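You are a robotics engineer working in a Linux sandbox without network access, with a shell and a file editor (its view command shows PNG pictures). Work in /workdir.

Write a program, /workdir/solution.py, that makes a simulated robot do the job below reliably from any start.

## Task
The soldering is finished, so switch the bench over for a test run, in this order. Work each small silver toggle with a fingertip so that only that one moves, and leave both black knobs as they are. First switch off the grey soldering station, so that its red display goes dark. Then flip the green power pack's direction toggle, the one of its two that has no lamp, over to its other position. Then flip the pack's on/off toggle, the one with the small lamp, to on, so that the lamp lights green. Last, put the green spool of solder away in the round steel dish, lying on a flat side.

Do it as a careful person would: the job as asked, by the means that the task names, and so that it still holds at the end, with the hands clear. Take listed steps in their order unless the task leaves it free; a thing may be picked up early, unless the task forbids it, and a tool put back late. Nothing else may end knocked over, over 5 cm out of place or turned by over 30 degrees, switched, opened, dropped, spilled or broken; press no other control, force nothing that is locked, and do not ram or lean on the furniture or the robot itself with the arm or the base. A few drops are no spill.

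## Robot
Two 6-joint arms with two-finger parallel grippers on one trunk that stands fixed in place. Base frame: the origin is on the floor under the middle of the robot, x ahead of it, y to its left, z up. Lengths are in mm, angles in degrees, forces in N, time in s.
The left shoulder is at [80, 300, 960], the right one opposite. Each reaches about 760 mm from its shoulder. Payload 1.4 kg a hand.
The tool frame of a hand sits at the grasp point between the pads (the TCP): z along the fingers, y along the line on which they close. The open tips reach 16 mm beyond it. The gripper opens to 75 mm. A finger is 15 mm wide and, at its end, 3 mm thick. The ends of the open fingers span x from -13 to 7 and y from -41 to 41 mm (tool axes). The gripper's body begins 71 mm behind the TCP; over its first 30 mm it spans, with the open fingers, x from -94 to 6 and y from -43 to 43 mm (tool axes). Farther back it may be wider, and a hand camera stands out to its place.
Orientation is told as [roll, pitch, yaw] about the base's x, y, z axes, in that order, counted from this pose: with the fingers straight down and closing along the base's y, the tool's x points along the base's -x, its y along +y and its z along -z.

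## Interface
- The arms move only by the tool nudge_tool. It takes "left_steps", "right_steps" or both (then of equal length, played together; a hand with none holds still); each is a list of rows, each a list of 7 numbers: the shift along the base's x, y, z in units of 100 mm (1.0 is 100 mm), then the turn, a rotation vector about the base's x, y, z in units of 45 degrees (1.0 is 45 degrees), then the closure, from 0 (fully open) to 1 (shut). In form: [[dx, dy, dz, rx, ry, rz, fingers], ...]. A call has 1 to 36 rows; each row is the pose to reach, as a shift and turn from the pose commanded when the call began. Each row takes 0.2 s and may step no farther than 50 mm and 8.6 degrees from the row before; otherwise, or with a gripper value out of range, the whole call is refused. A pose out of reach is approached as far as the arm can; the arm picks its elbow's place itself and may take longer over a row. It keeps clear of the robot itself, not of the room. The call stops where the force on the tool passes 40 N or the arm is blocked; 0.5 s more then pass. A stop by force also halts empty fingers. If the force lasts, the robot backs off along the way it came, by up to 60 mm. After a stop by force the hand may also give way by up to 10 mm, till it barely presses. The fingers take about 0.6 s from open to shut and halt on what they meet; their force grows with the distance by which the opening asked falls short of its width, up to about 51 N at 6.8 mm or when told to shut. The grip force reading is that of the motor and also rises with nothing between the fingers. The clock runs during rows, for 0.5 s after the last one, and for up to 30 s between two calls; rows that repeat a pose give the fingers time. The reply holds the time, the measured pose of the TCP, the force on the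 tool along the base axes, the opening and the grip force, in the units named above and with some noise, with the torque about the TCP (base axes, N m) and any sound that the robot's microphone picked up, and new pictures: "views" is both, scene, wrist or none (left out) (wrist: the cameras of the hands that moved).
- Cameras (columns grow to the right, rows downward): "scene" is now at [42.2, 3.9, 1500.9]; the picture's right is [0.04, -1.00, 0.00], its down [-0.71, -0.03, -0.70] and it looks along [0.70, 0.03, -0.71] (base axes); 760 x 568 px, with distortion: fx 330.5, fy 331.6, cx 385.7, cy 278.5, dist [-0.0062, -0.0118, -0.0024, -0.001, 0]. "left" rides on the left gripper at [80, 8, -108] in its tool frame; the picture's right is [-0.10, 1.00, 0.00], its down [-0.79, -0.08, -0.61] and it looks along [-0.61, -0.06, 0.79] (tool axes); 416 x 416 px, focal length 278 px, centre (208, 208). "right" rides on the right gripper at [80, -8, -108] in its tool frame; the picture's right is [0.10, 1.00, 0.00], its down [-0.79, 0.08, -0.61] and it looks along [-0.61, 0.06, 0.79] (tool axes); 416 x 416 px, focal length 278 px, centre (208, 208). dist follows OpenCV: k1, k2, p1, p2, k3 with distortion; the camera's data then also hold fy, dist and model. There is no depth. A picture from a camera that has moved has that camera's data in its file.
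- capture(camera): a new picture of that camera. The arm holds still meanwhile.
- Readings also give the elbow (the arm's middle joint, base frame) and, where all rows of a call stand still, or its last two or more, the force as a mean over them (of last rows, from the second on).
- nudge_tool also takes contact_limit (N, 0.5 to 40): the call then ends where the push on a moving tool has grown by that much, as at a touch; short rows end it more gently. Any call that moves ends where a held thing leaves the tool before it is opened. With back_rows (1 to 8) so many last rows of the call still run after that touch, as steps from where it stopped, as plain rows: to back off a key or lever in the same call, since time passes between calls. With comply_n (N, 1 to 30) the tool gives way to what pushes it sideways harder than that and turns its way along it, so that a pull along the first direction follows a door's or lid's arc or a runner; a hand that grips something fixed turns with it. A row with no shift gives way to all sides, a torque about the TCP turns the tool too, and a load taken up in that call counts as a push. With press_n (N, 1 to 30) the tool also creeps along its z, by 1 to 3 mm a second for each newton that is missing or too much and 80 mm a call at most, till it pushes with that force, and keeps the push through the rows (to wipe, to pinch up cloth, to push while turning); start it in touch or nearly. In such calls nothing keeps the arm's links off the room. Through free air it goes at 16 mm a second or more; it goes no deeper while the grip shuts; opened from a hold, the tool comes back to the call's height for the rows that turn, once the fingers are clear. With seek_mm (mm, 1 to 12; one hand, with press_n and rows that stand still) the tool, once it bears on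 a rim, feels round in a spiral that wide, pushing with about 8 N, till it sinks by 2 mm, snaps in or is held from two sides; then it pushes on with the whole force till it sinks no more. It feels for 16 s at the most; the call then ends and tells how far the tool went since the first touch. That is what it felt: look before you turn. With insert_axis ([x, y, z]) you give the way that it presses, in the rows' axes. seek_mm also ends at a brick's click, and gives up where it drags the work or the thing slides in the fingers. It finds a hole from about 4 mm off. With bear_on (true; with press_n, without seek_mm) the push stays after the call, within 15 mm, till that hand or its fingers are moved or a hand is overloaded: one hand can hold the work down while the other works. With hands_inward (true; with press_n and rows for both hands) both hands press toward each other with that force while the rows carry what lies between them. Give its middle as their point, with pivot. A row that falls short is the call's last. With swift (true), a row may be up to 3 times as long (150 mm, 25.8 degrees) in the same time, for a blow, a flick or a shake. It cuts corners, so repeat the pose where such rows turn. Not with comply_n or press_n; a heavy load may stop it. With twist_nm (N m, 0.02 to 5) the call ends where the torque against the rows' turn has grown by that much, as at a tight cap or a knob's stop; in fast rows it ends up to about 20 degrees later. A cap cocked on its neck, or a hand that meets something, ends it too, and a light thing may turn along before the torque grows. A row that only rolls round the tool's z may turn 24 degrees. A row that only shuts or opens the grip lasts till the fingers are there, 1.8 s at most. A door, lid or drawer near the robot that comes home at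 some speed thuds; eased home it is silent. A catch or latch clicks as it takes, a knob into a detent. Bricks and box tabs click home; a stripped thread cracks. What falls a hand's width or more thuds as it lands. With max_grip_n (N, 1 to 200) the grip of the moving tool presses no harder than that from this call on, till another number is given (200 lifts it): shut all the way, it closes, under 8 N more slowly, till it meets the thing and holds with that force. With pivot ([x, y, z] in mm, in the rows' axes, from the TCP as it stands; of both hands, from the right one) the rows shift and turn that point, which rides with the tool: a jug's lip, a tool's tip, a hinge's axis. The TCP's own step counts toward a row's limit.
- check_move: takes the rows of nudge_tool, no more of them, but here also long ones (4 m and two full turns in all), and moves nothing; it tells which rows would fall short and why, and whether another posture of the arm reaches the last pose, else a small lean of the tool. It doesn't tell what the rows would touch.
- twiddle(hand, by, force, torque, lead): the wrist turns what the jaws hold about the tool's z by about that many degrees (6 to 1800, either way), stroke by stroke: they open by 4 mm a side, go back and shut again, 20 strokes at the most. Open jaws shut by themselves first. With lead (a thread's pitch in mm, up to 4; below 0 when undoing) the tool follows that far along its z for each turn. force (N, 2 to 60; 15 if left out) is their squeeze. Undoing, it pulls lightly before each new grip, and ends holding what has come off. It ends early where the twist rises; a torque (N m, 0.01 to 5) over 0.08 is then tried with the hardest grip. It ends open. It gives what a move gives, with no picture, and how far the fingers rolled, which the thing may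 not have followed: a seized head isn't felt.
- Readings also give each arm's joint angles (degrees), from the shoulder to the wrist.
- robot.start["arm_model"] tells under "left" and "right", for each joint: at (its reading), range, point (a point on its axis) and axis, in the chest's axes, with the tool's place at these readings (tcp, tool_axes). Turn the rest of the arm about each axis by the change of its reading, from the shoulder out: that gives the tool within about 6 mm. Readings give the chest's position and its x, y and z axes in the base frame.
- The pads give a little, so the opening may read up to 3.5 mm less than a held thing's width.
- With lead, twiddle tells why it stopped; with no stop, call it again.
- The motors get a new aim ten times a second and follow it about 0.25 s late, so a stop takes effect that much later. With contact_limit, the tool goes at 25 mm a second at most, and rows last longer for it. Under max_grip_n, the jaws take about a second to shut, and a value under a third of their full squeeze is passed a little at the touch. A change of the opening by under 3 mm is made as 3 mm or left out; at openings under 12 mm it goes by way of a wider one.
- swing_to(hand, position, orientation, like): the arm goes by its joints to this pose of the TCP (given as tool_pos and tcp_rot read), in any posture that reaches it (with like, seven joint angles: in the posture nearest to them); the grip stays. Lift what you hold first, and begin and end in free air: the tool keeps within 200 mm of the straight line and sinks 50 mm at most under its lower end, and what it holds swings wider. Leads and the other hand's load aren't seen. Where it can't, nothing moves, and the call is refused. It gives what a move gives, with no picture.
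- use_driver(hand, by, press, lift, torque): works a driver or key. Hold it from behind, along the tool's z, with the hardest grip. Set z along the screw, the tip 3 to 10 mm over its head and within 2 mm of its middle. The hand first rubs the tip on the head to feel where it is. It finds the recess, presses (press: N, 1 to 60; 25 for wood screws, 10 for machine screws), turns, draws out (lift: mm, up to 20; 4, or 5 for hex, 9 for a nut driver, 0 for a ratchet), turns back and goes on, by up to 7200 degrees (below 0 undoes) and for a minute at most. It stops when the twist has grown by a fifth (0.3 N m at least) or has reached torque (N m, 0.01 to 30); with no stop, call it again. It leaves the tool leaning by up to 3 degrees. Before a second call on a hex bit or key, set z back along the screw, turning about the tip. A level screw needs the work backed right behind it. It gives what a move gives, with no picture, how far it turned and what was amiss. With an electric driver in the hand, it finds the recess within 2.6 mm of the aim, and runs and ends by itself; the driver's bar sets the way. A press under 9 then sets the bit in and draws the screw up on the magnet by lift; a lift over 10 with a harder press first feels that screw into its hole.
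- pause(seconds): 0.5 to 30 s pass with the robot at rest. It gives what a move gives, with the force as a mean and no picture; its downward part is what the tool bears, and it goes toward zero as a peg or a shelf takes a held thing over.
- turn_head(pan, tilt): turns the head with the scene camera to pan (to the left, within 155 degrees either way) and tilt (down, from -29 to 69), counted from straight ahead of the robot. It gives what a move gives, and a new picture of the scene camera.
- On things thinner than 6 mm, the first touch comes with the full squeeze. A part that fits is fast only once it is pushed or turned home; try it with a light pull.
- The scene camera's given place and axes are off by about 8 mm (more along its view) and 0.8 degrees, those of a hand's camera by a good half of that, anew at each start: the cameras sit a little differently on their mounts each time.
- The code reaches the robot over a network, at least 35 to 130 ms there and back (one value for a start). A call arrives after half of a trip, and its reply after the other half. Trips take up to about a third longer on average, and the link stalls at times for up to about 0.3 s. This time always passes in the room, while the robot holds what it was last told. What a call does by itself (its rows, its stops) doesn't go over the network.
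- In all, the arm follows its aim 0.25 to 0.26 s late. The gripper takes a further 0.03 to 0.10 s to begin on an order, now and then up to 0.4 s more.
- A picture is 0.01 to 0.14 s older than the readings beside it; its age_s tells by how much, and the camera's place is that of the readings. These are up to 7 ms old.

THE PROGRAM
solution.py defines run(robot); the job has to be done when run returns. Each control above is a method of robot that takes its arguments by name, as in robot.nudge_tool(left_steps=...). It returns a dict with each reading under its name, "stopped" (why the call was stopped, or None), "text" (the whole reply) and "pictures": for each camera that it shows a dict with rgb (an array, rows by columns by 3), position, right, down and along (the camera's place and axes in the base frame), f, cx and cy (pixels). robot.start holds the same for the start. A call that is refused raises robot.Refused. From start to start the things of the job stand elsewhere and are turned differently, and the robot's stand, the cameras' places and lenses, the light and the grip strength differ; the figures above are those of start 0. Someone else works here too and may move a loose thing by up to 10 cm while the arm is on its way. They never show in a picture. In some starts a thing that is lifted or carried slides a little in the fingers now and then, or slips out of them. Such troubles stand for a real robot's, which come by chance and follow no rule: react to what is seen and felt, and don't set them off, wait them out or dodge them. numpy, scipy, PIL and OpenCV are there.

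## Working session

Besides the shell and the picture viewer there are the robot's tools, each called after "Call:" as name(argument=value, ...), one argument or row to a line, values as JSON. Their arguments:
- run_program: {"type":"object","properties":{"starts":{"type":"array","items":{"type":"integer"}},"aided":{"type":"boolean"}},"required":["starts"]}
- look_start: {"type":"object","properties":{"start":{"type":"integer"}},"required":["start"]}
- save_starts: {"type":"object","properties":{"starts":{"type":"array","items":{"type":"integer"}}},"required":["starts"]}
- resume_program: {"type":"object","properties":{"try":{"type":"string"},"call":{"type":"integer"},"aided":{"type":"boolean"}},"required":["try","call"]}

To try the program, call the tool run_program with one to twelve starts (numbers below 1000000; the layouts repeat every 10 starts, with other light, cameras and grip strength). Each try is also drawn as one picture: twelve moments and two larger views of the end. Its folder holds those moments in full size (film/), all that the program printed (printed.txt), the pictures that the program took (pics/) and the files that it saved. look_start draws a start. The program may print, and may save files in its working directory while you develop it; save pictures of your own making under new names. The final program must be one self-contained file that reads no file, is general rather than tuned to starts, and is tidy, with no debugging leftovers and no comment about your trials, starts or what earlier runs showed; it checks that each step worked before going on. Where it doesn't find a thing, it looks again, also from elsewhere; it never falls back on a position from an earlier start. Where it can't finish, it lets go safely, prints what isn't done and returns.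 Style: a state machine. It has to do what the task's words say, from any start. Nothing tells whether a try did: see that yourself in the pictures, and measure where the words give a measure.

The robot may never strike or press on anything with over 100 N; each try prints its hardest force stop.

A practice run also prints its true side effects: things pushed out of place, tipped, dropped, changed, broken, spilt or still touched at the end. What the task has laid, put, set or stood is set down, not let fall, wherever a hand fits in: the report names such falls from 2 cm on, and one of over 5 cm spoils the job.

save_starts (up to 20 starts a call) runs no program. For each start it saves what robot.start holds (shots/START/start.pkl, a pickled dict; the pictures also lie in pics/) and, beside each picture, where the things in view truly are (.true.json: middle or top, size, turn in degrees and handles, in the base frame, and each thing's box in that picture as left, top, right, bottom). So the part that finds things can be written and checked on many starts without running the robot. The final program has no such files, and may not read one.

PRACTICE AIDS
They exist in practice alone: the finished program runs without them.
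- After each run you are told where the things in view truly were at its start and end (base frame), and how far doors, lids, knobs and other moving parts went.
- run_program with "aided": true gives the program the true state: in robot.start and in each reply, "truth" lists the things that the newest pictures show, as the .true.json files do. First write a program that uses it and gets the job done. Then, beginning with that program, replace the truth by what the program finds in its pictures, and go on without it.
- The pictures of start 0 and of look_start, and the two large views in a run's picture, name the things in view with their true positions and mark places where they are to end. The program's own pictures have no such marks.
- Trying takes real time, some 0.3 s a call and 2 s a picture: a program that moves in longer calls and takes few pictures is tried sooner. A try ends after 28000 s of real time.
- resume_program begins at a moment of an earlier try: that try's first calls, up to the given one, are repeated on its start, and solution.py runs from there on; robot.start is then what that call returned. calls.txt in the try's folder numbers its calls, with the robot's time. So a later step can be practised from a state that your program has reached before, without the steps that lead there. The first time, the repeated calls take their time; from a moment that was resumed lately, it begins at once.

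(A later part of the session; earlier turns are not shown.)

```bash
cd /workdir && ls && ls src dev runs && cat src/a_head.py src/b_panel.py
```

```text
dev
pics
runs
shots
solution.py
src
start0
dev:
ba0.pkl
base.py
exp1.py
exp2.py
joints.py
kin.py
logwrap.py
m1.png
plotid.py
rect0.py
show.py
t_hand.py
t_kin.py
t_plan.py
t_plan2.py
t_scene.py
v.png
z0.png

runs:
002_start1
003_start0
004_start5
005_start0
006_start0
007_start0
007_start2
007_start5

src:
a_head.py
b_panel.py
c_arm.py
d_hand.py
e_toggle.py
"""Switch a model railway bench over from soldering to a test run.

Lengths are in mm and angles in degrees. A panel's frame has its origin in the
middle of its top plate, x along its lettering, y toward ON and z up.
"""
from dataclasses import dataclass
from itertools import product

import cv2
import numpy as np
from scipy.optimize import least_squares
from scipy.spatial.transform import Rotation

UP = np.array([0.0, 0.0, 1.0])


class Trouble(Exception):
    """A step could not be done; the text says why."""


# ---------------------------------------------------------------- geometry

def turn(vector):
    return Rotation.from_rotvec(vector, degrees=True).as_matrix()


def turn_between(start, end):
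    return Rotation.from_matrix(end @ start.T).as_rotvec(degrees=True)


def ring(radius, z=0.0, count=36):
    a = np.linspace(0, 2 * np.pi, count, endpoint=False)
    return np.column_stack([radius * np.cos(a), radius * np.sin(a), np.full(count, z)])


@dataclass
class Pose:
    """A frame: its origin and its axes (as columns)."""
    p: np.ndarray
    R: np.ndarray

    def out(self, points):
        return np.asarray(points, float) @ self.R.T + self.p

    def into(self, points):
        return (np.asarray(points, float) - self.p) @ self.R

    def __matmul__(self, inner):
        return Pose(self.out(inner.p), self.R @ inner.R)

    def inverse(self):
        return Pose(-self.p @ self.R, self.R.T)

    def shifted(self, by):
        return Pose(self.p + by, self.R)

    @property
    def yaw(self):
        return np.degrees(np.arctan2(self.R[1, 0], self.R[0, 0]))


def level(position, yaw=0.0):
    return Pose(np.array(position, float), turn(UP * yaw))


class View:
    """A picture with its camera. `hidden` marks the pixels that the hand covers."""

    def __init__(self, picture, pose=None, hidden=None):
        self.rgb = np.asarray(picture["rgb"], np.float32)
        axes = np.column_stack([picture[k] for k in ("right", "down", "along")])
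        self.pose = pose or Pose(np.array(picture["position"], float), axes)
        self.focal = np.array([picture["f"], picture.get("fy", picture["f"])])
        self.centre = np.array([picture["cx"], picture["cy"]]) - 0.5
        self.dist = np.array(picture.get("dist", np.zeros(5)), float)
        self.hidden = np.zeros(self.rgb.shape[:2], bool) if hidden is None else hidden

    def pixels(self, points):
        q = self.pose.into(points)
        x, y = np.moveaxis(q[..., :2] / np.maximum(q[..., 2:], 1.0), -1, 0)
        k1, k2, p1, p2, k3 = self.dist
        r = np.minimum(x * x + y * y, 3.0)
        gain = 1 + r * (k1 + r * (k2 + r * k3))
        return np.stack([x * gain + 2 * p1 * x * y + p2 * (r + 2 * x * x),
                         y * gain + 2 * p2 * x * y + p1 * (r + 2 * y * y)], -1) * self.focal + self.centre

    def on_level(self, pixels, z):
        """Where the rays through these pixels meet the level plane at height z."""
        flat = (np.reshape(pixels, (-1, 1, 2)) - self.centre) / self.focal
        flat = cv2.undistortPoints(flat, np.eye(3), self.dist)[:, 0]
        rays = np.column_stack([flat, np.ones(len(flat))]) @ self.pose.R.T
        return self.pose.p + rays * ((z - self.pose.p[2]) / np.minimum(rays[:, 2:], -1e-3))

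    def sample(self, image, points):
        """The values of an image at these points, and which of the points are in sight."""
        uv = self.pixels(points).astype(np.float32)
        grid = uv if uv.ndim == 3 else uv[None]
        values = cv2.remap(image, grid, None, cv2.INTER_LINEAR, borderMode=cv2.BORDER_REPLICATE)
        seen = cv2.remap(np.uint8(~self.hidden), grid, None, cv2.INTER_NEAREST) > 0
        return (values, seen) if uv.ndim == 3 else (values[0], seen[0])


def blur(image, sigma):
    return cv2.GaussianBlur(image, (0, 0), sigma)


def fill_hull(image, pixels, value):
    hull = cv2.convexHull(np.int32(np.clip(pixels, -4000, 4000) * 16))
    cv2.fillConvexPoly(image, hull, value, shift=4)


# ---------------------------------------------------------------- the two control panels

LEVER_LENGTH, LEVER_RADIUS, LEVER_LEAN, LEVER_PIVOT = 19.5, 2.7, 20.0, 2.0
RIM = 4.0                       # the case shows this wide round the plate
DRAWING_SCALE = 4               # pixels per mm


@dataclass
class Panel:
    """What a control box looks like. Marks are (x, y, width, height) on its plate."""
    name: str
    size: tuple                 # length, width and height of the case
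    colours: dict
    labels: dict
    brand: tuple
    toggles: dict
    knob: tuple                 # x, y, radius, height
    lamp: tuple = None
    display: tuple = None

    def __post_init__(self):
        self.half = np.array(self.size[:2]) / 2
        self.screws = [(*((self.half - 2 * RIM) * s), 3.2, 3.2) for s in product((-1, 1), repeat=2)]
        self.drawing = self.draw()
        self.marks = [*self.labels.values(), self.brand, self.lamp or self.display,
                      *[(x, y, 8, 8) for x, y, _, _ in self.screws]]

    def draw(self):
        """The top of the box, seen from above, with y growing downward."""
        canvas = np.empty((*(2 * self.half[::-1] * DRAWING_SCALE).astype(int), 3), np.float32)
        canvas[:] = self.colours["case"]

        def paint(mark, colour, shape=np.ones((2, 2))):
            size = np.int32(np.round(np.array(mark[2:]) * DRAWING_SCALE))
            x, y = np.int32(np.round((mark[:2] + self.half) * DRAWING_SCALE - size / 2))
            cover = cv2.resize(np.float32(shape[::-1]), size, interpolation=cv2.INTER_AREA)
            area = canvas[y:y + size[1], x:x + size[0]]
            area += cover[..., None] * (self.colours[colour] - area)

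        disc = cv2.circle(np.zeros((201, 201)), (100, 100), 100, 1, -1)
        paint((0, 0, *(2 * self.half - 2 * RIM)), "plate")
        for text, mark in self.labels.items():
            paint(mark, "ink", lettering(text))
        paint(self.brand, "brand")
        for mark in self.screws:
            paint(mark, "metal", disc)
        for x, y in self.toggles.values():
            paint((x, y, 10, 10), "metal", disc)
        x, y, radius, _ = self.knob
        paint((x, y, 2 * radius, 2 * radius), "knob", disc)
        if self.lamp:
            paint(self.lamp, "lamp", disc)
        if self.display:
            paint(self.display, "display")
        return canvas

    def lever(self, toggle, side, along):
        """Points on the axis of a lever that leans toward +y (side 1) or -y (side -1)."""
        lean = np.radians(LEVER_LEAN * side)
        return (*self.toggles[toggle], LEVER_PIVOT) + np.outer(along, (0, np.sin(lean), np.cos(lean)))


def lettering(text):
    sheet = np.zeros((120, 80 * len(text)), np.uint8)
    cv2.putText(sheet, text, (10, 95), cv2.FONT_HERSHEY_SIMPLEX, 3, 1, 11)
    x, y, w, h = cv2.boundingRect(sheet)
    return sheet[y:y + h, x:x + w]


PACK = Panel(
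    "power pack", (170, 110, 52),
    colours=dict(case=(45, 75, 68), plate=(205, 205, 200), ink=(60, 60, 60), brand=(150, 90, 85),
                 metal=(140, 140, 145), knob=(40, 40, 42), lamp=(35, 55, 40)),
    labels={"ON": (-60, 7, 14, 6.8), "OFF": (-60, -35, 19, 6.8), "LEFT": (-29, 7, 21.5, 6.2),
            "RIGHT": (-29, -35, 21.5, 5), "SLOW": (4.8, 21.7, 17.5, 4.2), "HALF": (54.2, 21.7, 17, 4.2),
            "STOP": (5.4, -26, 17.2, 4.4), "FULL": (55, -26, 17, 4.4), "12 V DC 1 A": (31, -45, 53, 6.5)},
    brand=(-44.5, 40.7, 40, 10), lamp=(-60, 24, 9, 9),
    toggles={"power": (-60, -14), "direction": (-29, -14)}, knob=(30, -2, 21, 20))

STATION = Panel(
    "soldering station", (115, 130, 70),
    colours=dict(case=(115, 120, 130), plate=(72, 75, 84), ink=(215, 215, 215), brand=(175, 175, 180),
                 metal=(150, 150, 155), knob=(30, 30, 32), display=(110, 25, 25)),
    labels={"ON": (-39, -1, 14.5, 7), "OFF": (-38, -45, 18, 7), "C": (39.5, 32, 6.5, 7.5),
            "50 W": (29, 53, 20, 6), "250": (-5.3, -1.3, 11, 4.4), "150": (-3.8, -37.3, 11, 4.4),
            "450": (34, -37.3, 11.5, 4.4)},
    brand=(-17, 53.5, 38.5, 8.5), display=(-0.5, 33.3, 54, 21.5),
    toggles={"power": (-38, -23)}, knob=(14, -20, 16, 20))


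def paleness(rgb):
    """Brightness, with strong colours counted as dark: lit or not, lamp and display look alike."""
    chroma = rgb.max(-1) - rgb.min(-1)
    return np.maximum(rgb.mean(-1) - 1.5 * np.maximum(chroma - 30, 0), 15).astype(np.float32)


def search_panel(view, panel, centre, reach, yaws, heights, cell):
    """The level pose at which the panel's drawing fits the picture best, and the score of the fit."""
    def channels(rgb):
        return np.dstack([np.log(rgb.mean(-1) + 25), 1.5 * np.log((rgb[..., 0] + 40) / (rgb[..., 1] + 40))])

    def detail(image, seen):
        seen = np.float32(seen)[..., None].repeat(2, -1)
        fine, broad = (blur(image * seen, s / cell) / (blur(seen, s / cell) + 1e-4) for s in (1.8, 12))
        return (fine - broad) * seen

    small = cv2.resize(panel.drawing, np.int32(2 * panel.half / cell), interpolation=cv2.INTER_AREA)
    model = detail(channels(small), np.ones(small.shape[:2]))
    model /= np.linalg.norm(model)
    span = [np.arange(n + 2 * int(reach / cell), dtype=float) for n in model.shape[1::-1]]
    x, y = np.meshgrid(*[(s - s.mean()) * cell for s in span])
    grid, image = np.dstack([x, y, 0 * x]), channels(view.rgb)
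    best = (-1.0, None)
    for z, yaw in product(heights, yaws):
        frame = level(view.on_level(view.pixels(centre), z)[0], yaw)
        found = detail(*view.sample(image, frame.out(grid)))
        energy = cv2.matchTemplate(found ** 2, np.ones_like(model), cv2.TM_CCORR)
        scores = cv2.matchTemplate(found, model, cv2.TM_CCORR) / np.sqrt(energy + 0.005 * model.size)
        _, score, _, at = cv2.minMaxLoc(scores)
        if score > best[0]:
            best = (score, level(frame.out((*((np.array(at) - int(reach / cell)) * cell), 0)), yaw))
    return best


def render_panel(view, panel, pose):
    """How the flat of the panel should look in this view, and where nothing stands before it."""
    height, width = panel.drawing.shape[:2]
    corners = np.array(list(product((-1, 1), repeat=2)))
    source = (corners + 1) / 2 * (width, height) - 0.5
    target = view.pixels(pose.out(np.column_stack([corners * panel.half, np.zeros(4)])))
    warp = cv2.getPerspectiveTransform(np.float32(source), np.float32(target * 3 + 1))
    size = np.array(view.rgb.shape[1::-1])
    layers = np.dstack([paleness(panel.drawing), np.ones((height, width), np.float32)])
    image, inside = cv2.split(cv2.resize(cv2.warpPerspective(layers, warp, size * 3), size,
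                                         interpolation=cv2.INTER_AREA))
    free = np.uint8((inside > 0.99) & ~view.hidden)
    x, y, radius, top = panel.knob
    fill_hull(free, view.pixels(pose.out(np.vstack([ring(radius + 1), ring(radius, top + 1)]) + (x, y, 0))), 0)
    return blur(image, 0.6) / (blur(inside, 0.6) + 1e-4), free


def match_marks(view, panel, pose, slack):
    """Look for each mark within `slack` pixels of its expected place: (number, pixel, score)."""
    image = np.pad(blur(paleness(view.rgb), 0.5), slack, mode="edge")
    model, free = render_panel(view, panel, pose)
    matches = []
    for number, (x, y, w, h) in enumerate(panel.marks):
        box = [(x + sx * (w / 2 + 2.5), y + sy * (h / 2 + 2.5), 0) for sx, sy in product((-1, 1), repeat=2)]
        outline = view.pixels(pose.out(box))
        mask = np.zeros_like(free)
        fill_hull(mask, outline, 1)
        mask &= free
        if mask.sum() < max(40, 0.7 * cv2.contourArea(cv2.convexHull(np.float32(outline)))):
            continue
        left, top, width, height = cv2.boundingRect(mask)
        patch = np.s_[top:top + height, left:left + width]
        window = image[top:top + height + 2 * slack, left:left + width + 2 * slack]
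        scores = cv2.matchTemplate(window, model[patch], cv2.TM_CCOEFF_NORMED, mask=mask[patch])
        scores = np.nan_to_num(scores, nan=0, posinf=0, neginf=0)
        _, score, _, (i, j) = cv2.minMaxLoc(scores)
        if score > 0.5 and 0 < min(i, j) and max(i, j) < 2 * slack:
            shift = np.array([i + peak(scores[j, i - 1:i + 2]), j + peak(scores[j - 1:j + 2, i])]) - slack
            matches.append((number, view.pixels(pose.out((x, y, 0))) + shift, score))
    return matches


def peak(three):
    a, b, c = three
    return 0.5 * (a - c) / min(a - 2 * b + c, -1e-6)


def track_panel(view, panel, guess):
    """The panel's exact pose in a close view, from its marks; None where they do not agree."""
    def moved(x):
        return Pose(guess.p + x[:3], turn(x[3:]) @ guess.R)

    x = np.zeros(6)
    for slack in (12, 6, 3):
        matches = match_marks(view, panel, moved(x), slack)
        if len(matches) < 5:
            return None
        points = np.array([(*panel.marks[m[0]][:2], 0) for m in matches])
        pixels = np.array([m[1] for m in matches])

        def misses(x):
            return view.pixels(moved(x).out(points)) - pixels

        for scale in (slack / 3, 0.6):
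            x = least_squares(lambda x: np.r_[misses(x).ravel(), x[:3] / 60, x[3:] / 12], x,
                              loss="cauchy", f_scale=scale).x
    good = points[np.linalg.norm(misses(x), axis=1) < 1.5]
    if len(good) < max(5, 0.6 * len(points)) or np.ptp(good[:, :2], axis=0).min() < 25:
        return None
    return moved(x)
```

```bash
cd /workdir && cat src/c_arm.py src/d_hand.py src/e_toggle.py
```

```text
# ---------------------------------------------------------------- the arms

FINGERS_DOWN = np.diag([-1.0, 1.0, -1.0])
TIP = np.array([6.0, 0.0, 16.0])        # the camera-side corner of the shut fingertips, tool frame
OPEN_WIDTH = 75.0
MOVING_JOINTS = [0, 1, 3, 4, 5, 6]


def hand_axes(heading, dip, roll):
    """Fingers toward `heading`, `dip` below the level, and rolled about their own length."""
    return turn(UP * heading) @ turn((0, dip - 90, 0)) @ FINGERS_DOWN @ turn(UP * roll)


def tool_at(position, axes, point=TIP):
    """The tool pose that puts a point of the hand at this position."""
    return Pose(np.asarray(position, float) - axes @ point, axes)


class Linkage:
    """Kinematics of one arm: a swivel, three pitch joints, a side bend and a roll."""

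    def __init__(self, start, side):
        model = start["arm_model"][side]
        chest = Pose(np.array(start["chest position"]), np.array(start["chest axes"]).T)
        self.at, self.range, points, axes = (np.array(model[k])[MOVING_JOINTS]
                                             for k in ("at", "range", "point", "axis"))
        self.points = chest.out(points)
        self.axes = (axes / np.linalg.norm(axes, axis=1)[:, None]) @ chest.R.T
        self.tool = chest @ Pose(np.array(model["tcp"]), np.array(model["tool_axes"]).T)
        swivel, shoulder, elbow, wrist, bend, roll = self.points
        cross = roll + self.axes[5] * ((bend - roll) @ self.axes[5])
        self.cross = self.tool.into(cross)
        self.offset = np.linalg.norm((shoulder - swivel)[:2])
        self.links = np.linalg.norm([elbow - shoulder, wrist - elbow, cross - wrist], axis=1)
        self.signs = np.sign([self.axes[0, 2], 1, 1, 1, -self.axes[4] @ self.tool.R[:, 0],
                              self.axes[5] @ self.tool.R[:, 2]])
        self.zero = self.at - self.signs * self.posture(self.tool)[0]

    def posture(self, pose):
        """The six angles that give this pose, and how much reach they leave to spare."""
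        upper, fore, hand = self.links
        cross = pose.out(self.cross) - (*self.points[0, :2], self.points[1, 2])
        swivel = np.arctan2(cross[1], cross[0])
        c, s = np.cos(swivel), np.sin(swivel)
        x, y, z = (np.array([[c, s, 0], [-s, c, 0], [0, 0, 1]]) @ pose.R).T
        dip = np.arctan2(-z[2], z[0])
        out = np.hypot(*cross[:2]) - self.offset - hand * np.cos(dip)
        high = cross[2] + hand * np.sin(dip)
        span = np.hypot(out, high)
        flex = np.arccos(np.clip((span ** 2 - upper ** 2 - fore ** 2) / (2 * upper * fore), -1, 1))
        lift = np.arctan2(high, out) + np.arctan2(fore * np.sin(flex), upper + fore * np.cos(flex))
        under = np.array([-np.sin(dip), 0, -np.cos(dip)])
        angles = [swivel, -lift, flex, dip + lift - flex, np.arcsin(z[1]), np.arctan2(-y @ under, x @ under)]
        return np.degrees(angles), upper + fore - span

    def joints(self, pose):
        return self.zero + self.signs * self.posture(pose)[0]

    def spare(self, pose):
        """Reach to spare (mm), and the room to the nearest joint stop (degrees)."""
        angles, reach = self.posture(pose)
        joints = self.zero + self.signs * angles
        return reach, min((joints - self.range[:, 0]).min(), (self.range[:, 1] - joints).min())

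    def pose(self, joints):
        pose = self.tool
        for point, axis, change in reversed(list(zip(self.points, self.axes, joints - self.at))):
            R = turn(axis * change)
            pose = Pose(point - R @ point, R) @ pose
        return pose

    def bearing(self, position):
        x, y = (position - self.points[0])[:2]
        return np.degrees(np.arctan2(y, x))

    def eased(self, pose):
        """This pose, or else the same fingertip position with the hand as much flatter as it takes."""
        across = turn(UP * self.bearing(pose.p))[:, 1]
        for flatter in np.arange(0, 45, 0.25):
            candidate = tool_at(pose.out(TIP), turn(-across * flatter) @ pose.R)
            reach, room = self.spare(candidate)
            if reach > 0.8 and room > 1.0:
                return candidate
        raise Trouble("it is out of the arm's reach")


class Arm:
    """One arm with its gripper and camera. `tool` is the pose read, `aim` the pose commanded."""

    def __init__(self, robot, side):
        self.robot, self.side = robot, side
        self.linkage = Linkage(robot.start, side)
        self.read(robot.start)
        self.aim = self.home = self.tool
        self.closure = 1 - self.width / OPEN_WIDTH
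        self.mount = self.tool.inverse() @ View(robot.start["pictures"][side]).pose
        self.outline = {}

    def read(self, reply):
        axes = Rotation.from_euler("xyz", reply[f"{self.side}_tcp_rot"], degrees=True).as_matrix()
        self.tool = Pose(np.array(reply[f"{self.side}_tool_pos"], float), axes @ FINGERS_DOWN)
        self.width = reply[f"{self.side}_grip_width"]

    @property
    def tip(self):
        return self.tool.out(TIP)

    @property
    def sag(self):
        return self.tip - self.aim.out(TIP)

    def send(self, poses, **options):
        sag = self.tool.p - self.aim.p
        rows = [[*(pose.p - self.aim.p) / 100, *turn_between(self.aim.R, pose.R) / 45, self.closure]
                for pose in poses]
        reply = self.robot.nudge_tool(**{f"{self.side}_steps": np.array(rows).tolist()}, **options)
        self.read(reply)
        cut_short = bool(reply["stopped"]) or "out of reach" in reply["text"]
        self.aim = self.tool.shifted(-sag) if cut_short else poses[-1]
        self.heard = reply["text"]
        return not cut_short

    def line(self, goal, step=12.0, **options):
        """Move the aim straight to a goal."""
        start, goal = self.aim, self.linkage.eased(goal)
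        spin = turn_between(start.R, goal.R)
        count = int(min(max(np.linalg.norm(goal.p - start.p) / step, np.linalg.norm(spin) / 4), 34)) + 1
        poses = [Pose(start.p + k * (goal.p - start.p), turn(k * spin) @ start.R)
                 for k in np.linspace(0, 1, count + 1)[1:]]
        return self.send([self.linkage.eased(pose) for pose in poses] + [goal], **options)

    def shift(self, by, step=12.0):
        return self.line(self.aim.shifted(by), step)

    def swing(self, goal):
        """Go to a pose in free air, joint by joint."""
        goal = self.linkage.eased(goal.shifted(-self.sag * (0, 0, 1)))
        start, end = self.linkage.joints(self.aim), self.linkage.joints(goal)
        for count in range(1, 100):
            poses = [self.linkage.pose(start + k * (end - start)) for k in np.linspace(0, 1, count + 1)]
            poses[0], poses[-1] = self.aim, goal
            if all(np.linalg.norm(a.p - b.p) < 35 and np.linalg.norm(turn_between(a.R, b.R)) < 8
                   for a, b in zip(poses, poses[1:])):
                break
        poses = poses[1:] + [goal]
        for first in range(0, len(poses), 36):
            if not self.send(poses[first:first + 36]):
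                raise Trouble(f"the {self.side} arm was stopped on its way")

    def reach(self, goal, within=1.5, step=12.0, rounds=8):
        """Bring the fingertip, as it is read, to that of a nearby pose, against sag and friction."""
        target, before = goal.out(TIP), None
        for _ in range(rounds):
            miss = target - self.tip
            if before is not None and np.abs(miss).max() < within:
                return True
            move = miss.copy()
            if before is not None:
                stuck = (np.abs(miss - before) < 0.3 * np.abs(before)) & (np.abs(miss) > within)
                move[stuck] += 2 * np.sign(miss[stuck])
            before = miss
            if not self.line(tool_at(self.aim.out(TIP) + move, goal.R), step):
                return False
        return np.abs(target - self.tip).max() < within

    def grip(self, width, **options):
        self.closure = 1 - width / OPEN_WIDTH
        self.send([self.aim] * 4, **options)

    def look(self):
        picture = self.robot.capture(camera=self.side)["pictures"][self.side]
        return View(picture, self.tool @ self.mount, self.outline.get(self.closure > 0.5))


# ---------------------------------------------------------------- the hand's own shape

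def finger_points(width, behind):
    """Points round both fingers, at these distances behind their tips."""
    points = []
    for back, sign in product(behind, (-1, 1)):
        thick = np.interp(back, (0, 20, 70), (1.5, 7.5, 29))
        for x, y in product(np.linspace(TIP[0], -8 - 0.78 * back, 2 + int(back / 12)), (0, thick / 2, thick)):
            points.append((x, sign * (width / 2 + y), TIP[2] - back))
    return np.array(points)


def body_points(width):
    """Points round the gripper's body, its motor and its camera."""
    across = np.linspace(-1, 1, 9)
    points = [list(product(np.linspace(-94, 6, 9), across * 45, (-71, -86, -101))),
              list(product(np.linspace(-94, 6, 9), across * (width / 2 + 31), (-54, -80)))]
    points += [ring(radius, z, 12) + (-44, 0, 0) for z, radius in ((-125, 30), (-150, 30), (-180, 42), (-220, 45))]
    points += [ring(radius, z, 8) + (88, 0, -118) for z, radius in ((-18, 10), (0, 22), (18, 10))]
    points += [np.linspace((0, 0, -122), (70, 0, -118), 5)]
    return np.vstack(points)


def hand_outline(view, tool, width):
    """The pixels of the hand's camera that its fingers and body cover."""
    covered = np.zeros(view.rgb.shape[:2], np.uint8)
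    fingers = finger_points(width, (0, 20, 70))
    for sign in (-1, 1):
        fill_hull(covered, view.pixels(tool.out(fingers[fingers[:, 1] * sign >= 0])), 1)
    reach = max(45, width / 2 + 31)
    fill_hull(covered, view.pixels(tool.out(list(product((-94, 6), (-reach, reach), (-54, -95))))), 1)
    return cv2.dilate(covered, np.ones((5, 5))) > 0


def fingertip_pixel(grey, expected):
    """The end of the dark finger that points up the picture near this pixel, or None."""
    half, zoom = 24, 4
    left, top = np.int32(expected) - half
    window = cv2.resize(blur(grey, 0.6)[top:top + 2 * half, left:left + 2 * half], None,
                        fx=zoom, fy=zoom, interpolation=cv2.INTER_CUBIC)
    dark, light = np.percentile(window, (3, 60))
    _, parts = cv2.connectedComponents(np.uint8(window < (dark + light) / 2))
    root = parts[-1][parts[-1] > 0]
    if light < 1.4 * dark or not len(root):
        return None
    rows, columns = np.nonzero(parts == np.bincount(root).argmax())
    end = columns[rows < rows.min() + 3 * zoom]
    if rows.min() == 0 or np.ptp(end) > 9 * zoom:
        return None
    return (np.array([end.mean(), rows.min()]) + 0.5) / zoom - 0.5 + (left, top)


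def calibrate(arm):
    """Learn where the camera sits on the hand, from the open fingertips against the pale bench."""
    arm.line(arm.aim.shifted(UP * 110), step=30)
    tips = np.array([TIP + (0, sign * (arm.width / 2 + 1), 0) for sign in (-1, 1)])
    inward = -np.sign(arm.home.p[1])
    palest = 0
    for number, (ahead, aside) in enumerate(((50, 0), (80, 30), (60, 60), (100, 0), (30, 90), (110, 70))):
        arm.swing(Pose(arm.home.p + (ahead, aside * inward, 150), hand_axes(0, 65, 0)))
        view = arm.look()
        palest = np.maximum(palest, view.rgb.mean(-1))
        found = [fingertip_pixel(palest, pixel) for pixel in view.pixels(arm.tool.out(tips))]
        if number == 0 or any(pixel is None for pixel in found):
            continue
        fit = least_squares(lambda x: (view.pixels(arm.tool.out(tips - x)) - found).ravel(), np.zeros(3))
        if np.abs(fit.fun).max() < 2 and np.linalg.norm(fit.x) < 15:
            arm.mount = arm.mount.shifted(fit.x)
            view.pose = arm.tool @ arm.mount
            arm.outline = {shut: hand_outline(view, arm.tool, 0 if shut else OPEN_WIDTH) for shut in (False, True)}
            return
    raise Trouble(f"the {arm.side} camera does not show the fingertips")


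# ---------------------------------------------------------------- keeping clear

def gap_to_box(points, pose, panel):
    beyond = np.abs(pose.into(points) + UP * panel.size[2] / 2) - np.array(panel.size) / 2
    return np.linalg.norm(np.maximum(beyond, 0), axis=1) + np.minimum(beyond.max(1), 0)


def gap_to_post(points, top, radius):
    """Distance to an upright cylinder, given the middle of its top."""
    beyond = np.column_stack([np.linalg.norm((points - top)[:, :2], axis=1) - radius, points[:, 2] - top[2]])
    return np.linalg.norm(np.maximum(beyond, 0), axis=1) + np.minimum(beyond.max(1), 0)


def gap_to_panels(points, placed, spared=None):
    """The least distance to the boxes, their knobs and every lever but the spared one."""
    gaps = []
    for panel, pose in placed:
        x, y, radius, top = panel.knob
        gaps += [gap_to_box(points, pose, panel), gap_to_post(points, pose.out((x, y, top)), radius)]
        for toggle, side in product(panel.toggles, (-1, 1)):
            if (panel.name, toggle) != spared:
                end = pose.out(panel.lever(toggle, side, [LEVER_LENGTH + LEVER_RADIUS])[0])
                gaps.append(gap_to_post(points, end, LEVER_RADIUS))
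    return np.min(gaps)


# ---------------------------------------------------------------- flipping a toggle

class Stroke:
    """A fingertip's way across one lever, toward +y (side 1) or -y (side -1) of its panel.

    With the gripper open, the lower finger alone does the work and the hand rides higher.
    """
    START, END = -17.0, 2.0

    def __init__(self, panel, toggle, side, axes, width, pose):
        self.panel, self.toggle, self.side, self.axes, self.width = panel, toggle, side, axes, width
        self.finger = TIP - (0, np.sign(axes[2, 1]) * (width / 2 + 1.5) * bool(width), 0)
        pointing = pose.R.T @ axes[:, 2]
        self.ahead = 6.0 * np.sign(pointing[0])
        self.height = 15.5 + 6.0 * pointing[2]

    def tool(self, pose, along, above=0.0):
        """The tool's pose with the fingertip so far past the lever's pivot."""
        x, y = self.panel.toggles[self.toggle]
        place = (x + self.ahead, y + self.side * along, self.height + above)
        return tool_at(pose.out(place), self.axes, self.finger)

    def progress(self, pose, tool):
        """Where the fingertip is: off its track across, along it, and above it."""
        x, y = self.panel.toggles[self.toggle]
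        return (pose.into(tool.out(self.finger)) - (x + self.ahead, y, self.height)) * (1, self.side, 1)


def plan_stroke(linkage, placed, panel, toggle, side):
    """The hand's best posture for a stroke: in reach, clear of all else, its flat side leading."""
    pose = placed[panel.name][1]
    clouds = {width: np.vstack([finger_points(width, np.arange(20, 71, 10)), body_points(width)])
              for width in (0.0, OPEN_WIDTH)}
    push = pose.R[:, 1] * side
    bearing = linkage.bearing(pose.out((*panel.toggles[toggle], 0)))
    best = (-np.inf, None)
    for aside, dip, roll in product(range(-20, 21, 5), range(0, 80, 2), range(-110, 111, 10)):
        axes = hand_axes(bearing + aside, dip, roll)
        facing = axes[:, 0] @ push
        if facing < 0.85:
            continue
        for width in clouds if dip < 30 else (0.0,):
            stroke = Stroke(panel, toggle, side, axes, width, pose)
            tools = [stroke.tool(pose, along) for along in (stroke.START, stroke.END + 2)]
            reach, room = np.min([linkage.spare(tool) for tool in tools], axis=0)
            if reach < 1 or room < 6:
                continue
            gap = min(gap_to_panels(tool.out(clouds[width]), placed.values(), (panel.name, toggle)) for tool in tools)
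            camera_height = (axes @ ((80, 0, -108) - stroke.finger))[2]
            score = min(gap, 16) + 0.6 * min(reach, 10) + 25 * facing + 0.08 * min(camera_height, 100)
            if score > best[0]:
                best = (score, stroke)
                stroke.info = (width, aside, dip, roll, gap, reach, room, facing, camera_height)
    if best[1] is None:
        raise Trouble(f"the {panel.name}'s toggle is out of reach")
    return best[1]
```

```bash
cd /workdir && cat dev/logwrap.py dev/exp1.py dev/exp2.py dev/show.py dev/joints.py
```

```text
import pickle as _pickle
np.set_printoptions(precision=1, suppress=True, linewidth=200)
LOG = []


class _Logged:
    def __init__(self, robot):
        self._robot, self.start, self.Refused = robot, robot.start, robot.Refused
        LOG.append(("start", {}, robot.start))

    def __getattr__(self, name):
        def call(**kw):
            reply = getattr(self._robot, name)(**kw)
            LOG.append((name, kw, reply))
            return reply
        return call


def truth(name):
    for _, _, r in reversed(LOG):
        for t in r.get("truth", []):
            if t["name"] == name:
                return t


def note(*a):
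    LOG.append(("note", {}, {"note": a}))


_run = run


def run(robot):
    try:
        _run(_Logged(robot))
    finally:
        _pickle.dump(LOG, open("log.pkl", "wb"))

def run(robot):
    v=View(robot.turn_head(pan=0,tilt=42)['pictures']['scene'])
    y=truth('power pack')['centre'][1]
    placed={PACK.name:(PACK,level((640,y,902))),STATION.name:(STATION,level((835,y+20,920)))}
    arm=Arm(robot,'left'); m0=arm.mount
    calibrate(arm); print('mount',arm.mount.p-m0.p,m0.p)
    note('mount',arm.mount.p,arm.mount.R)
    for P,t,side,nm in ((STATION,'power',-1,'soldering station switch'),(PACK,'direction',1,'direction switch'),(PACK,'power',1,'power pack switch')):
        def look(tag,search=False):
            v=arm.look(); old=placed[P.name][1]; g=old
            if search: sc,g=search_panel(v,P,old.p,45,old.yaw+np.arange(-12,13,4),old.p[2]+np.arange(-30,31,10),2)
            q=track_panel(v,P,g)
            if q is None: print('LOST'); q=old
            fix=q@old.inverse()
            for k,(a,b) in list(placed.items()): placed[k]=(a,fix@b)
            note('pose',P.name,tag,q.p,q.R)
            tr=truth(nm); r=[x[2] for x in LOG if 'time_s' in x[2]][-1]
            print(tag,'t',r['time_s'],'pose',q.p,turn_between(np.eye(3),q.R),'tip',s.progress(q,arm.tool),'aim',s.progress(q,arm.aim),'F',r['left_wrist_force'],'ang',tr and tr['now'],[l for l in arm.heard.split('\n') if 'sound' in l or 'hear' in l or 'reach' in l or 'click' in l])
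            return q
        s=plan_stroke(arm.linkage,placed,P,t,side); print(np.array(s.info))
        arm.closure=1-s.width/75
        h=s.tool(placed[P.name][1],s.START,75)
        h=h.shifted(-30*turn(UP*arm.linkage.bearing(h.p))[:,0])
        arm.swing(h); q=look('hover',True)
        s=plan_stroke(arm.linkage,placed,P,t,side); print(np.array(s.info))
        if abs(arm.closure-(1-s.width/75))>.1: arm.grip(s.width)
        n=len(LOG); arm.reach(s.tool(q,s.START,25),within=3); q=look('above %d'%(len(LOG)-n))
        for k in range(2):
            n=len(LOG); arm.reach(s.tool(q,s.START),step=6); q=look('down %d'%(len(LOG)-n))
        for k in range(12):
            pr=s.progress(q,arm.tool)
            arm.shift(q.R@(-0.5*pr[0],3*side,-0.5*pr[2])); q=look('push')
            if s.progress(q,arm.tool)[1]>2: break
        arm.shift(q.R@(0,-14*side,0)); q=look('back')
        arm.shift(UP*35); q=look('up')
        arm.shift(UP*50-40*turn(UP*arm.linkage.bearing(h.p))[:,0]); q=look('up2')
        note('done',P.name,t)
    robot.capture(camera='scene')

def run(robot):
    arm=Arm(robot,'left'); L=arm.linkage
    arm.line(arm.aim.shifted(UP*110),step=30)
    arm.swing(tool_at((600,200,1080),hand_axes(0,40,-40)))
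    out=[]
    for name,goal in (('st',tool_at((790,120,1030),hand_axes(0,12,-90))),('pk',tool_at((600,100,1010),hand_axes(-20,50,70)))):
        arm.swing(goal)
        qc=L.joints(arm.aim)
        for j,amp in ((1,1.0),(2,1.0),(3,1.0),(0,0.5),(4,0.8)):
            seq=[-2]+[0.3]*14+[-0.3]*14+[2.5,1,0.5,-2,-0.5,-1,1.5]
            for d in seq:
                qc[j]+=d*amp
                arm.send([L.pose(qc)]*2)
                out.append((name,j,qc.copy(),L.joints(arm.tool)))
        arm.swing(tool_at((600,200,1080),hand_axes(0,40,0)))
    _pickle.dump(out,open('id.pkl','wb'))
import pickle,sys,cv2,numpy as np
def sheet(ims,cols,out):
    h=max(i.shape[0] for i in ims); w=max(i.shape[1] for i in ims)
    ims=[cv2.copyMakeBorder(i,0,h-i.shape[0],0,w-i.shape[1],0) for i in ims]
    while len(ims)%cols: ims.append(ims[0]*0)
    cv2.imwrite(out,np.vstack([np.hstack(ims[i:i+cols]) for i in range(0,len(ims),cols)]))
if __name__=='__main__':
    log=pickle.load(open(sys.argv[1]+'/log.pkl','rb'))
    cams=sys.argv[2].split(','); sc=float(sys.argv[3]); cols=int(sys.argv[4]); tags=sys.argv[5:]
    ims=[]
    for tag,r in log:
        if tags and tag not in tags: continue
        for c in cams:
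            if c in r.get('pictures',{}):
                im=r['pictures'][c]['rgb'][:,:,::-1]
                if c!='scene': im=im[::-1,::-1]
                im=cv2.resize(np.ascontiguousarray(im),None,fx=sc,fy=sc,interpolation=cv2.INTER_CUBIC)
                cv2.putText(im,tag,(5,20),0,0.7,(0,0,255),2); ims.append(im)
    sheet(ims,cols,'dev/v.png')
import pickle,sys
exec(''.join(open('src/'+f).read() for f in ('a_head.py','c_arm.py')))
np.set_printoptions(precision=2,suppress=True,linewidth=220,floatmode='fixed',sign=' ')
log=pickle.load(open(sys.argv[1]+'/log.pkl','rb')); st=log[0][2]; side='left' if len(sys.argv)<5 else sys.argv[4]
L=Linkage(st,side)
def P(r): return Pose(np.array(r[side+'_tool_pos']),Rotation.from_euler('xyz',r[side+'_tcp_rot'],degrees=True).as_matrix()@FINGERS_DOWN)
aim=P(st)
for n,kw,r in log:
    if n=='nudge_tool' and side+'_steps' in kw:
        row=np.array(kw[side+'_steps'][-1]); aim=Pose(aim.p+row[:3]*100,turn(row[3:6]*45)@aim.R)
        if float(sys.argv[2])<=r['time_s']<=float(sys.argv[3]):
            q=L.joints(P(r)); qc=L.joints(aim)
            print('%5.1f'%r['time_s'],len(kw[side+'_steps']),'qc',qc[:5],'q',q[:5],'d',(q-qc)[:5],'z %.1f %.1f'%(aim.out(TIP)[2],P(r).out(TIP)[2]))
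```

```bash
cd /workdir && ls runs/006_start0 runs/007_start0 shots/0 && cat runs/006_start0/printed.txt | cut -c1-220 | head -80
```

```text
runs/006_start0:
calls.txt
film
film.png
log.pkl
pics
printed.txt
solution.py

runs/007_start0:
calls.txt
film
film.png
id.pkl
log.pkl
pics
printed.txt
solution.py

shots/0:
pics
start.pkl
mount [-3.2  2.8  4.3] [  78.9    7.2 -107.2]
[ 75.   15.   14.  -90.   12.9   8.7  24.4   1.   67.8]
hover t 10.4 pose [843.4 127.5 924.1] [-2.6 -0.8  0.5] tip [-38.1 -24.6  76.8] aim [-36.5 -23.1  71.2] F [3.7, -0.9, 1.8] ang 40.0 []
[ 75.   15.    8.  -90.   10.6  11.5  25.9   1.   55.9]
above 1 t 13.6 pose [842.7 130.3 925.1] [-2.9 -0.5  0.2] tip [  0.7 -14.9  21.7] aim [  2.3 -12.5  17.9] F [-8.8, 3.1, -0.3] ang 40.0 []
down 8 t 23.1 pose [843.3 133.3 926.4] [-3.6 -0.6  0.2] tip [ -0.8 -14.    0.5] aim [ -1.4 -13.4  12.1] F [9.0, -2.3, -1.4] ang 40.0 []
down 1 t 24.3 pose [843.1 135.1 926.3] [-3.5 -0.5  0.5] tip [ -1.5 -14.3  -1.3] aim [ -1.2 -14.7  11.6] F [9.7, -2.3, -1.1] ang 40.0 []
push t 25.7 pose [842.8 132.8 926.5] [-3.5 -0.7  0.3] tip [ -1.3 -14.    1.5] aim [  0.  -13.7  12.3] F [8.4, -1.2, -2.3] ang 40.0 []
push t 27.0 pose [842.8 131.1 925.8] [-3.5 -0.5  0.2] tip [ -0.1 -13.9   6. ] aim [  0.6 -12.4  12.2] F [-4.0, 2.3, -1.5] ang 40.0 []
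push t 28.3 pose [841.7 130.3 925.5] [-3.6 -0.1  0.4] tip [  1.6 -12.1  13.1] aim [  1.5 -10.2   9.3] F [-0.4, 0.8, 1.1] ang 40.0 []
push t 29.6 pose [841.4 130.2 925. ] [-3.8 -0.1  0.3] tip [ 1.5 -7.9 14.4] aim [ 1.1 -7.2  3.3] F [2.0, 0.0, 1.2] ang 40.0 []
push t 30.8 pose [841.5 130.6 924.3] [-3.8 -0.2  0.4] tip [ 1.  -5.4  8.7] aim [ 0.2 -3.8 -3.3] F [-8.8, 3.2, 1.3] ang 40.0 []
push t 32.1 pose [841.7 130.1 924.3] [-3.7 -0.2  0.3] tip [ 1.2 -3.7  9.3] aim [-0.5 -1.3 -7.5] F [-0.6, 0.2, 2.2] ang 39.8 []
push t 33.4 pose [841.9 130.5 923.6] [-3.8 -0.4  0.3] tip [ 1.2 -0.5  9.6] aim [ -1.3   2.1 -11.4] F [-4.5, 1.9, 3.1] ang 39.4 []
push t 34.7 pose [841.6 129.9 923.2] [-4.  -0.4  0.2] tip [2.3 1.4 9.5] aim [ -1.5   4.7 -15.9] F [-9.1, 2.4, 3.0] ang 39.2 []
push t 36.0 pose [842.1 130.2 923. ] [-3.9 -0.4  0.2] tip [2.  3.1 9.9] aim [ -3.1   8.  -20.3] F [-1.2, 1.1, 2.4] ang 38.9 []
back t 37.4 pose [841.5 133.7 924.1] [-4. -0.  0.] tip [3.4 2.2 9.3] aim [ -2.4  -2.5 -22. ] F [8.8, -2.4, 1.9] ang 40.0 []
up t 39.1 pose [841.8 134.1 925.2] [-3.8  0.   0.4] tip [-1.6  1.3  8.3] aim [-2.9 -0.1 11.8] F [-1.2, 0.5, -2.5] ang 40.0 []
up2 t 41.4 pose [843.7 131.3 924.9] [-3.1 -0.3  0.6] tip [-41.9  -9.2  52.6] aim [-43.3 -10.   63.5] F [7.8, -2.7, -0.2] ang 40.0 []
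[  0.  -20.   58.   60.   14.5  13.6  33.9   0.9  85.6]
hover t 49.7 pose [635.2 108.4 897. ] [-1.9  1.3  3. ] tip [-15.6  -1.8  92.9] aim [-17.5  -3.5  95.8] F [3.8, -1.5, 0.8] ang -0.0 []
[ 0.  -5.  62.  70.  13.8 11.2 30.7  1.  97.6]
above 4 t 57.8 pose [636.3 111.6 896.2] [-2.2  0.9  3.3] tip [ -1.3 -20.8  27.9] aim [ -1.6 -21.   25.4] F [-3.6, 1.9, -0.8] ang -0.0 []
down 8 t 68.0 pose [638.3 115.  896.8] [-2.4  0.9  3.3] tip [ -2.1 -20.   -6.6] aim [ -2.9 -19.1  -3.8] F [0.7, 0.3, 0.6] ang -0.0 []
down 3 t 71.8 pose [638.3 115.2 897.3] [-2.5  1.   3.4] tip [ -0.2 -16.2   0.5] aim [  0.8 -15.9  -2.8] F [2.4, -1.9, 0.3] ang -0.0 []
push t 73.1 pose [638.3 115.1 897.2] [-2.4  1.   3.4] tip [  0.4 -14.3  -0.5] aim [  0.8 -12.8  -2.9] F [2.7, -2.3, 0.7] ang -0.0 []
push t 74.5 pose [638.7 115.5 897.8] [-2.5  0.9  3.5] tip [ -0.6 -11.6  -6.9] aim [  0.2 -10.2  -3.2] F [6.8, -3.3, 1.4] ang 0.2 []
push t 75.8 pose [638.7 116.1 898.2] [-2.5  0.9  3.5] tip [ -0.6 -11.4  -6.8] aim [ 0.5 -7.7 -0.3] F [13.7, -7.7, 2.6] ang 1.1 []
push t 77.1 pose [638.7 116.1 898. ] [-2.6  1.   3.5] tip [ -0.8 -11.2  -6.5] aim [ 0.7 -4.8  3.3] F [9.5, -6.1, 0.8] ang 1.9 []
push t 78.4 pose [638.7 116.2 898.1] [-2.2  1.   3.6] tip [ -0.9 -10.4  -2.8] aim [ 1.1 -1.8  6.6] F [6.9, -4.9, 1.1] ang 3.4 []
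push t 79.7 pose [638.7 116.2 898.9] [-1.7  0.9  3.5] tip [-1.  -6.7 -1.4] aim [1.6 1.3 7.4] F [6.6, -4.0, 0.5] ang 15.7 []
push t 81.0 pose [639.1 116.  898.9] [-2.   0.9  3.4] tip [-0.3  0.5 -0.5] aim [1.8 4.5 8. ] F [7.4, -3.9, 0.5] ang 40.0 ['heard: click']
push t 82.3 pose [639.1 116.4 898.7] [-1.9  0.9  3.5] tip [-0.2  0.5 -0.3] aim [1.8 7.2 8.4] F [7.4, -4.6, 1.7] ang 40.0 []
push t 83.6 pose [639.1 116.5 898.9] [-1.9  0.9  3.5] tip [-0.2  0.5 -0.2] aim [ 1.9 10.1  8.4] F [7.0, -5.2, 0.5] ang 40.0 []
push t 84.9 pose [639.3 116.7 898.9] [-1.9  0.9  3.6] tip [-0.3  0.5 -0.1] aim [ 1.9 12.9  8.5] F [7.4, -4.8, 0.5] ang 40.0 []
push t 86.2 pose [639.6 116.6 898.7] [-1.7  0.8  3.6] tip [-0.4  0.6  0.2] aim [ 1.7 16.1  8.9] F [8.6, -6.1, 1.1] ang 40.0 []
push t 87.5 pose [639.8 116.3 898.2] [-1.2  0.9  3.7] tip [-0.7  1.   0.9] aim [ 1.6 19.7  9.3] F [6.9, -6.1, 1.8] ang 40.0 []
back t 89.0 pose [640.5 110.4 894.2] [ 0.3 -0.5  4.1] tip [ 2.2 10.  20.8] aim [ 1.6 11.8 14.3] F [-14.0, 6.9, -4.4] ang 40.0 []
LOST
up t 90.7 pose [640.5 110.4 894.2] [ 0.3 -0.5  4.1] tip [ 0.3 11.1 49.6] aim [ 1.2 11.8 53.3] F [4.9, -2.2, 1.7] ang 40.0 []
LOST
up2 t 93.0 pose [640.5 110.4 894.2] [ 0.3 -0.5  4.1] tip [-39.2  40.  119. ] aim [-42.7  42.3 126.3] F [6.1, -2.8, 2.1] ang 40.0 []
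[ 0.  20.  48.  80.  46.8 15.8 40.2  5.  83.6]
LOST
hover t 100.0 pose [640.5 110.4 894.2] [ 0.3 -0.5  4.1] tip [-110.5 -636.3  304. ] aim [-108.9 -630.4  299.1] F [1.0, -0.8, 1.0] ang -0.0 []
Traceback (most recent call last):
  File "solution.py", line 714, in run
    _run(_Logged(robot))
    ~~~~^^^^^^^^^^^^^^^^
  File "solution.py", line 664, in run
    s=plan_stroke(arm.linkage,placed,P,t,side); print(np.array(s.info))
  File "solution.py", line 636, in plan_stroke
    raise Trouble(f"the {panel.name}'s toggle is out of reach")
<run_path>.Trouble: the power pack's toggle is out of reach
```

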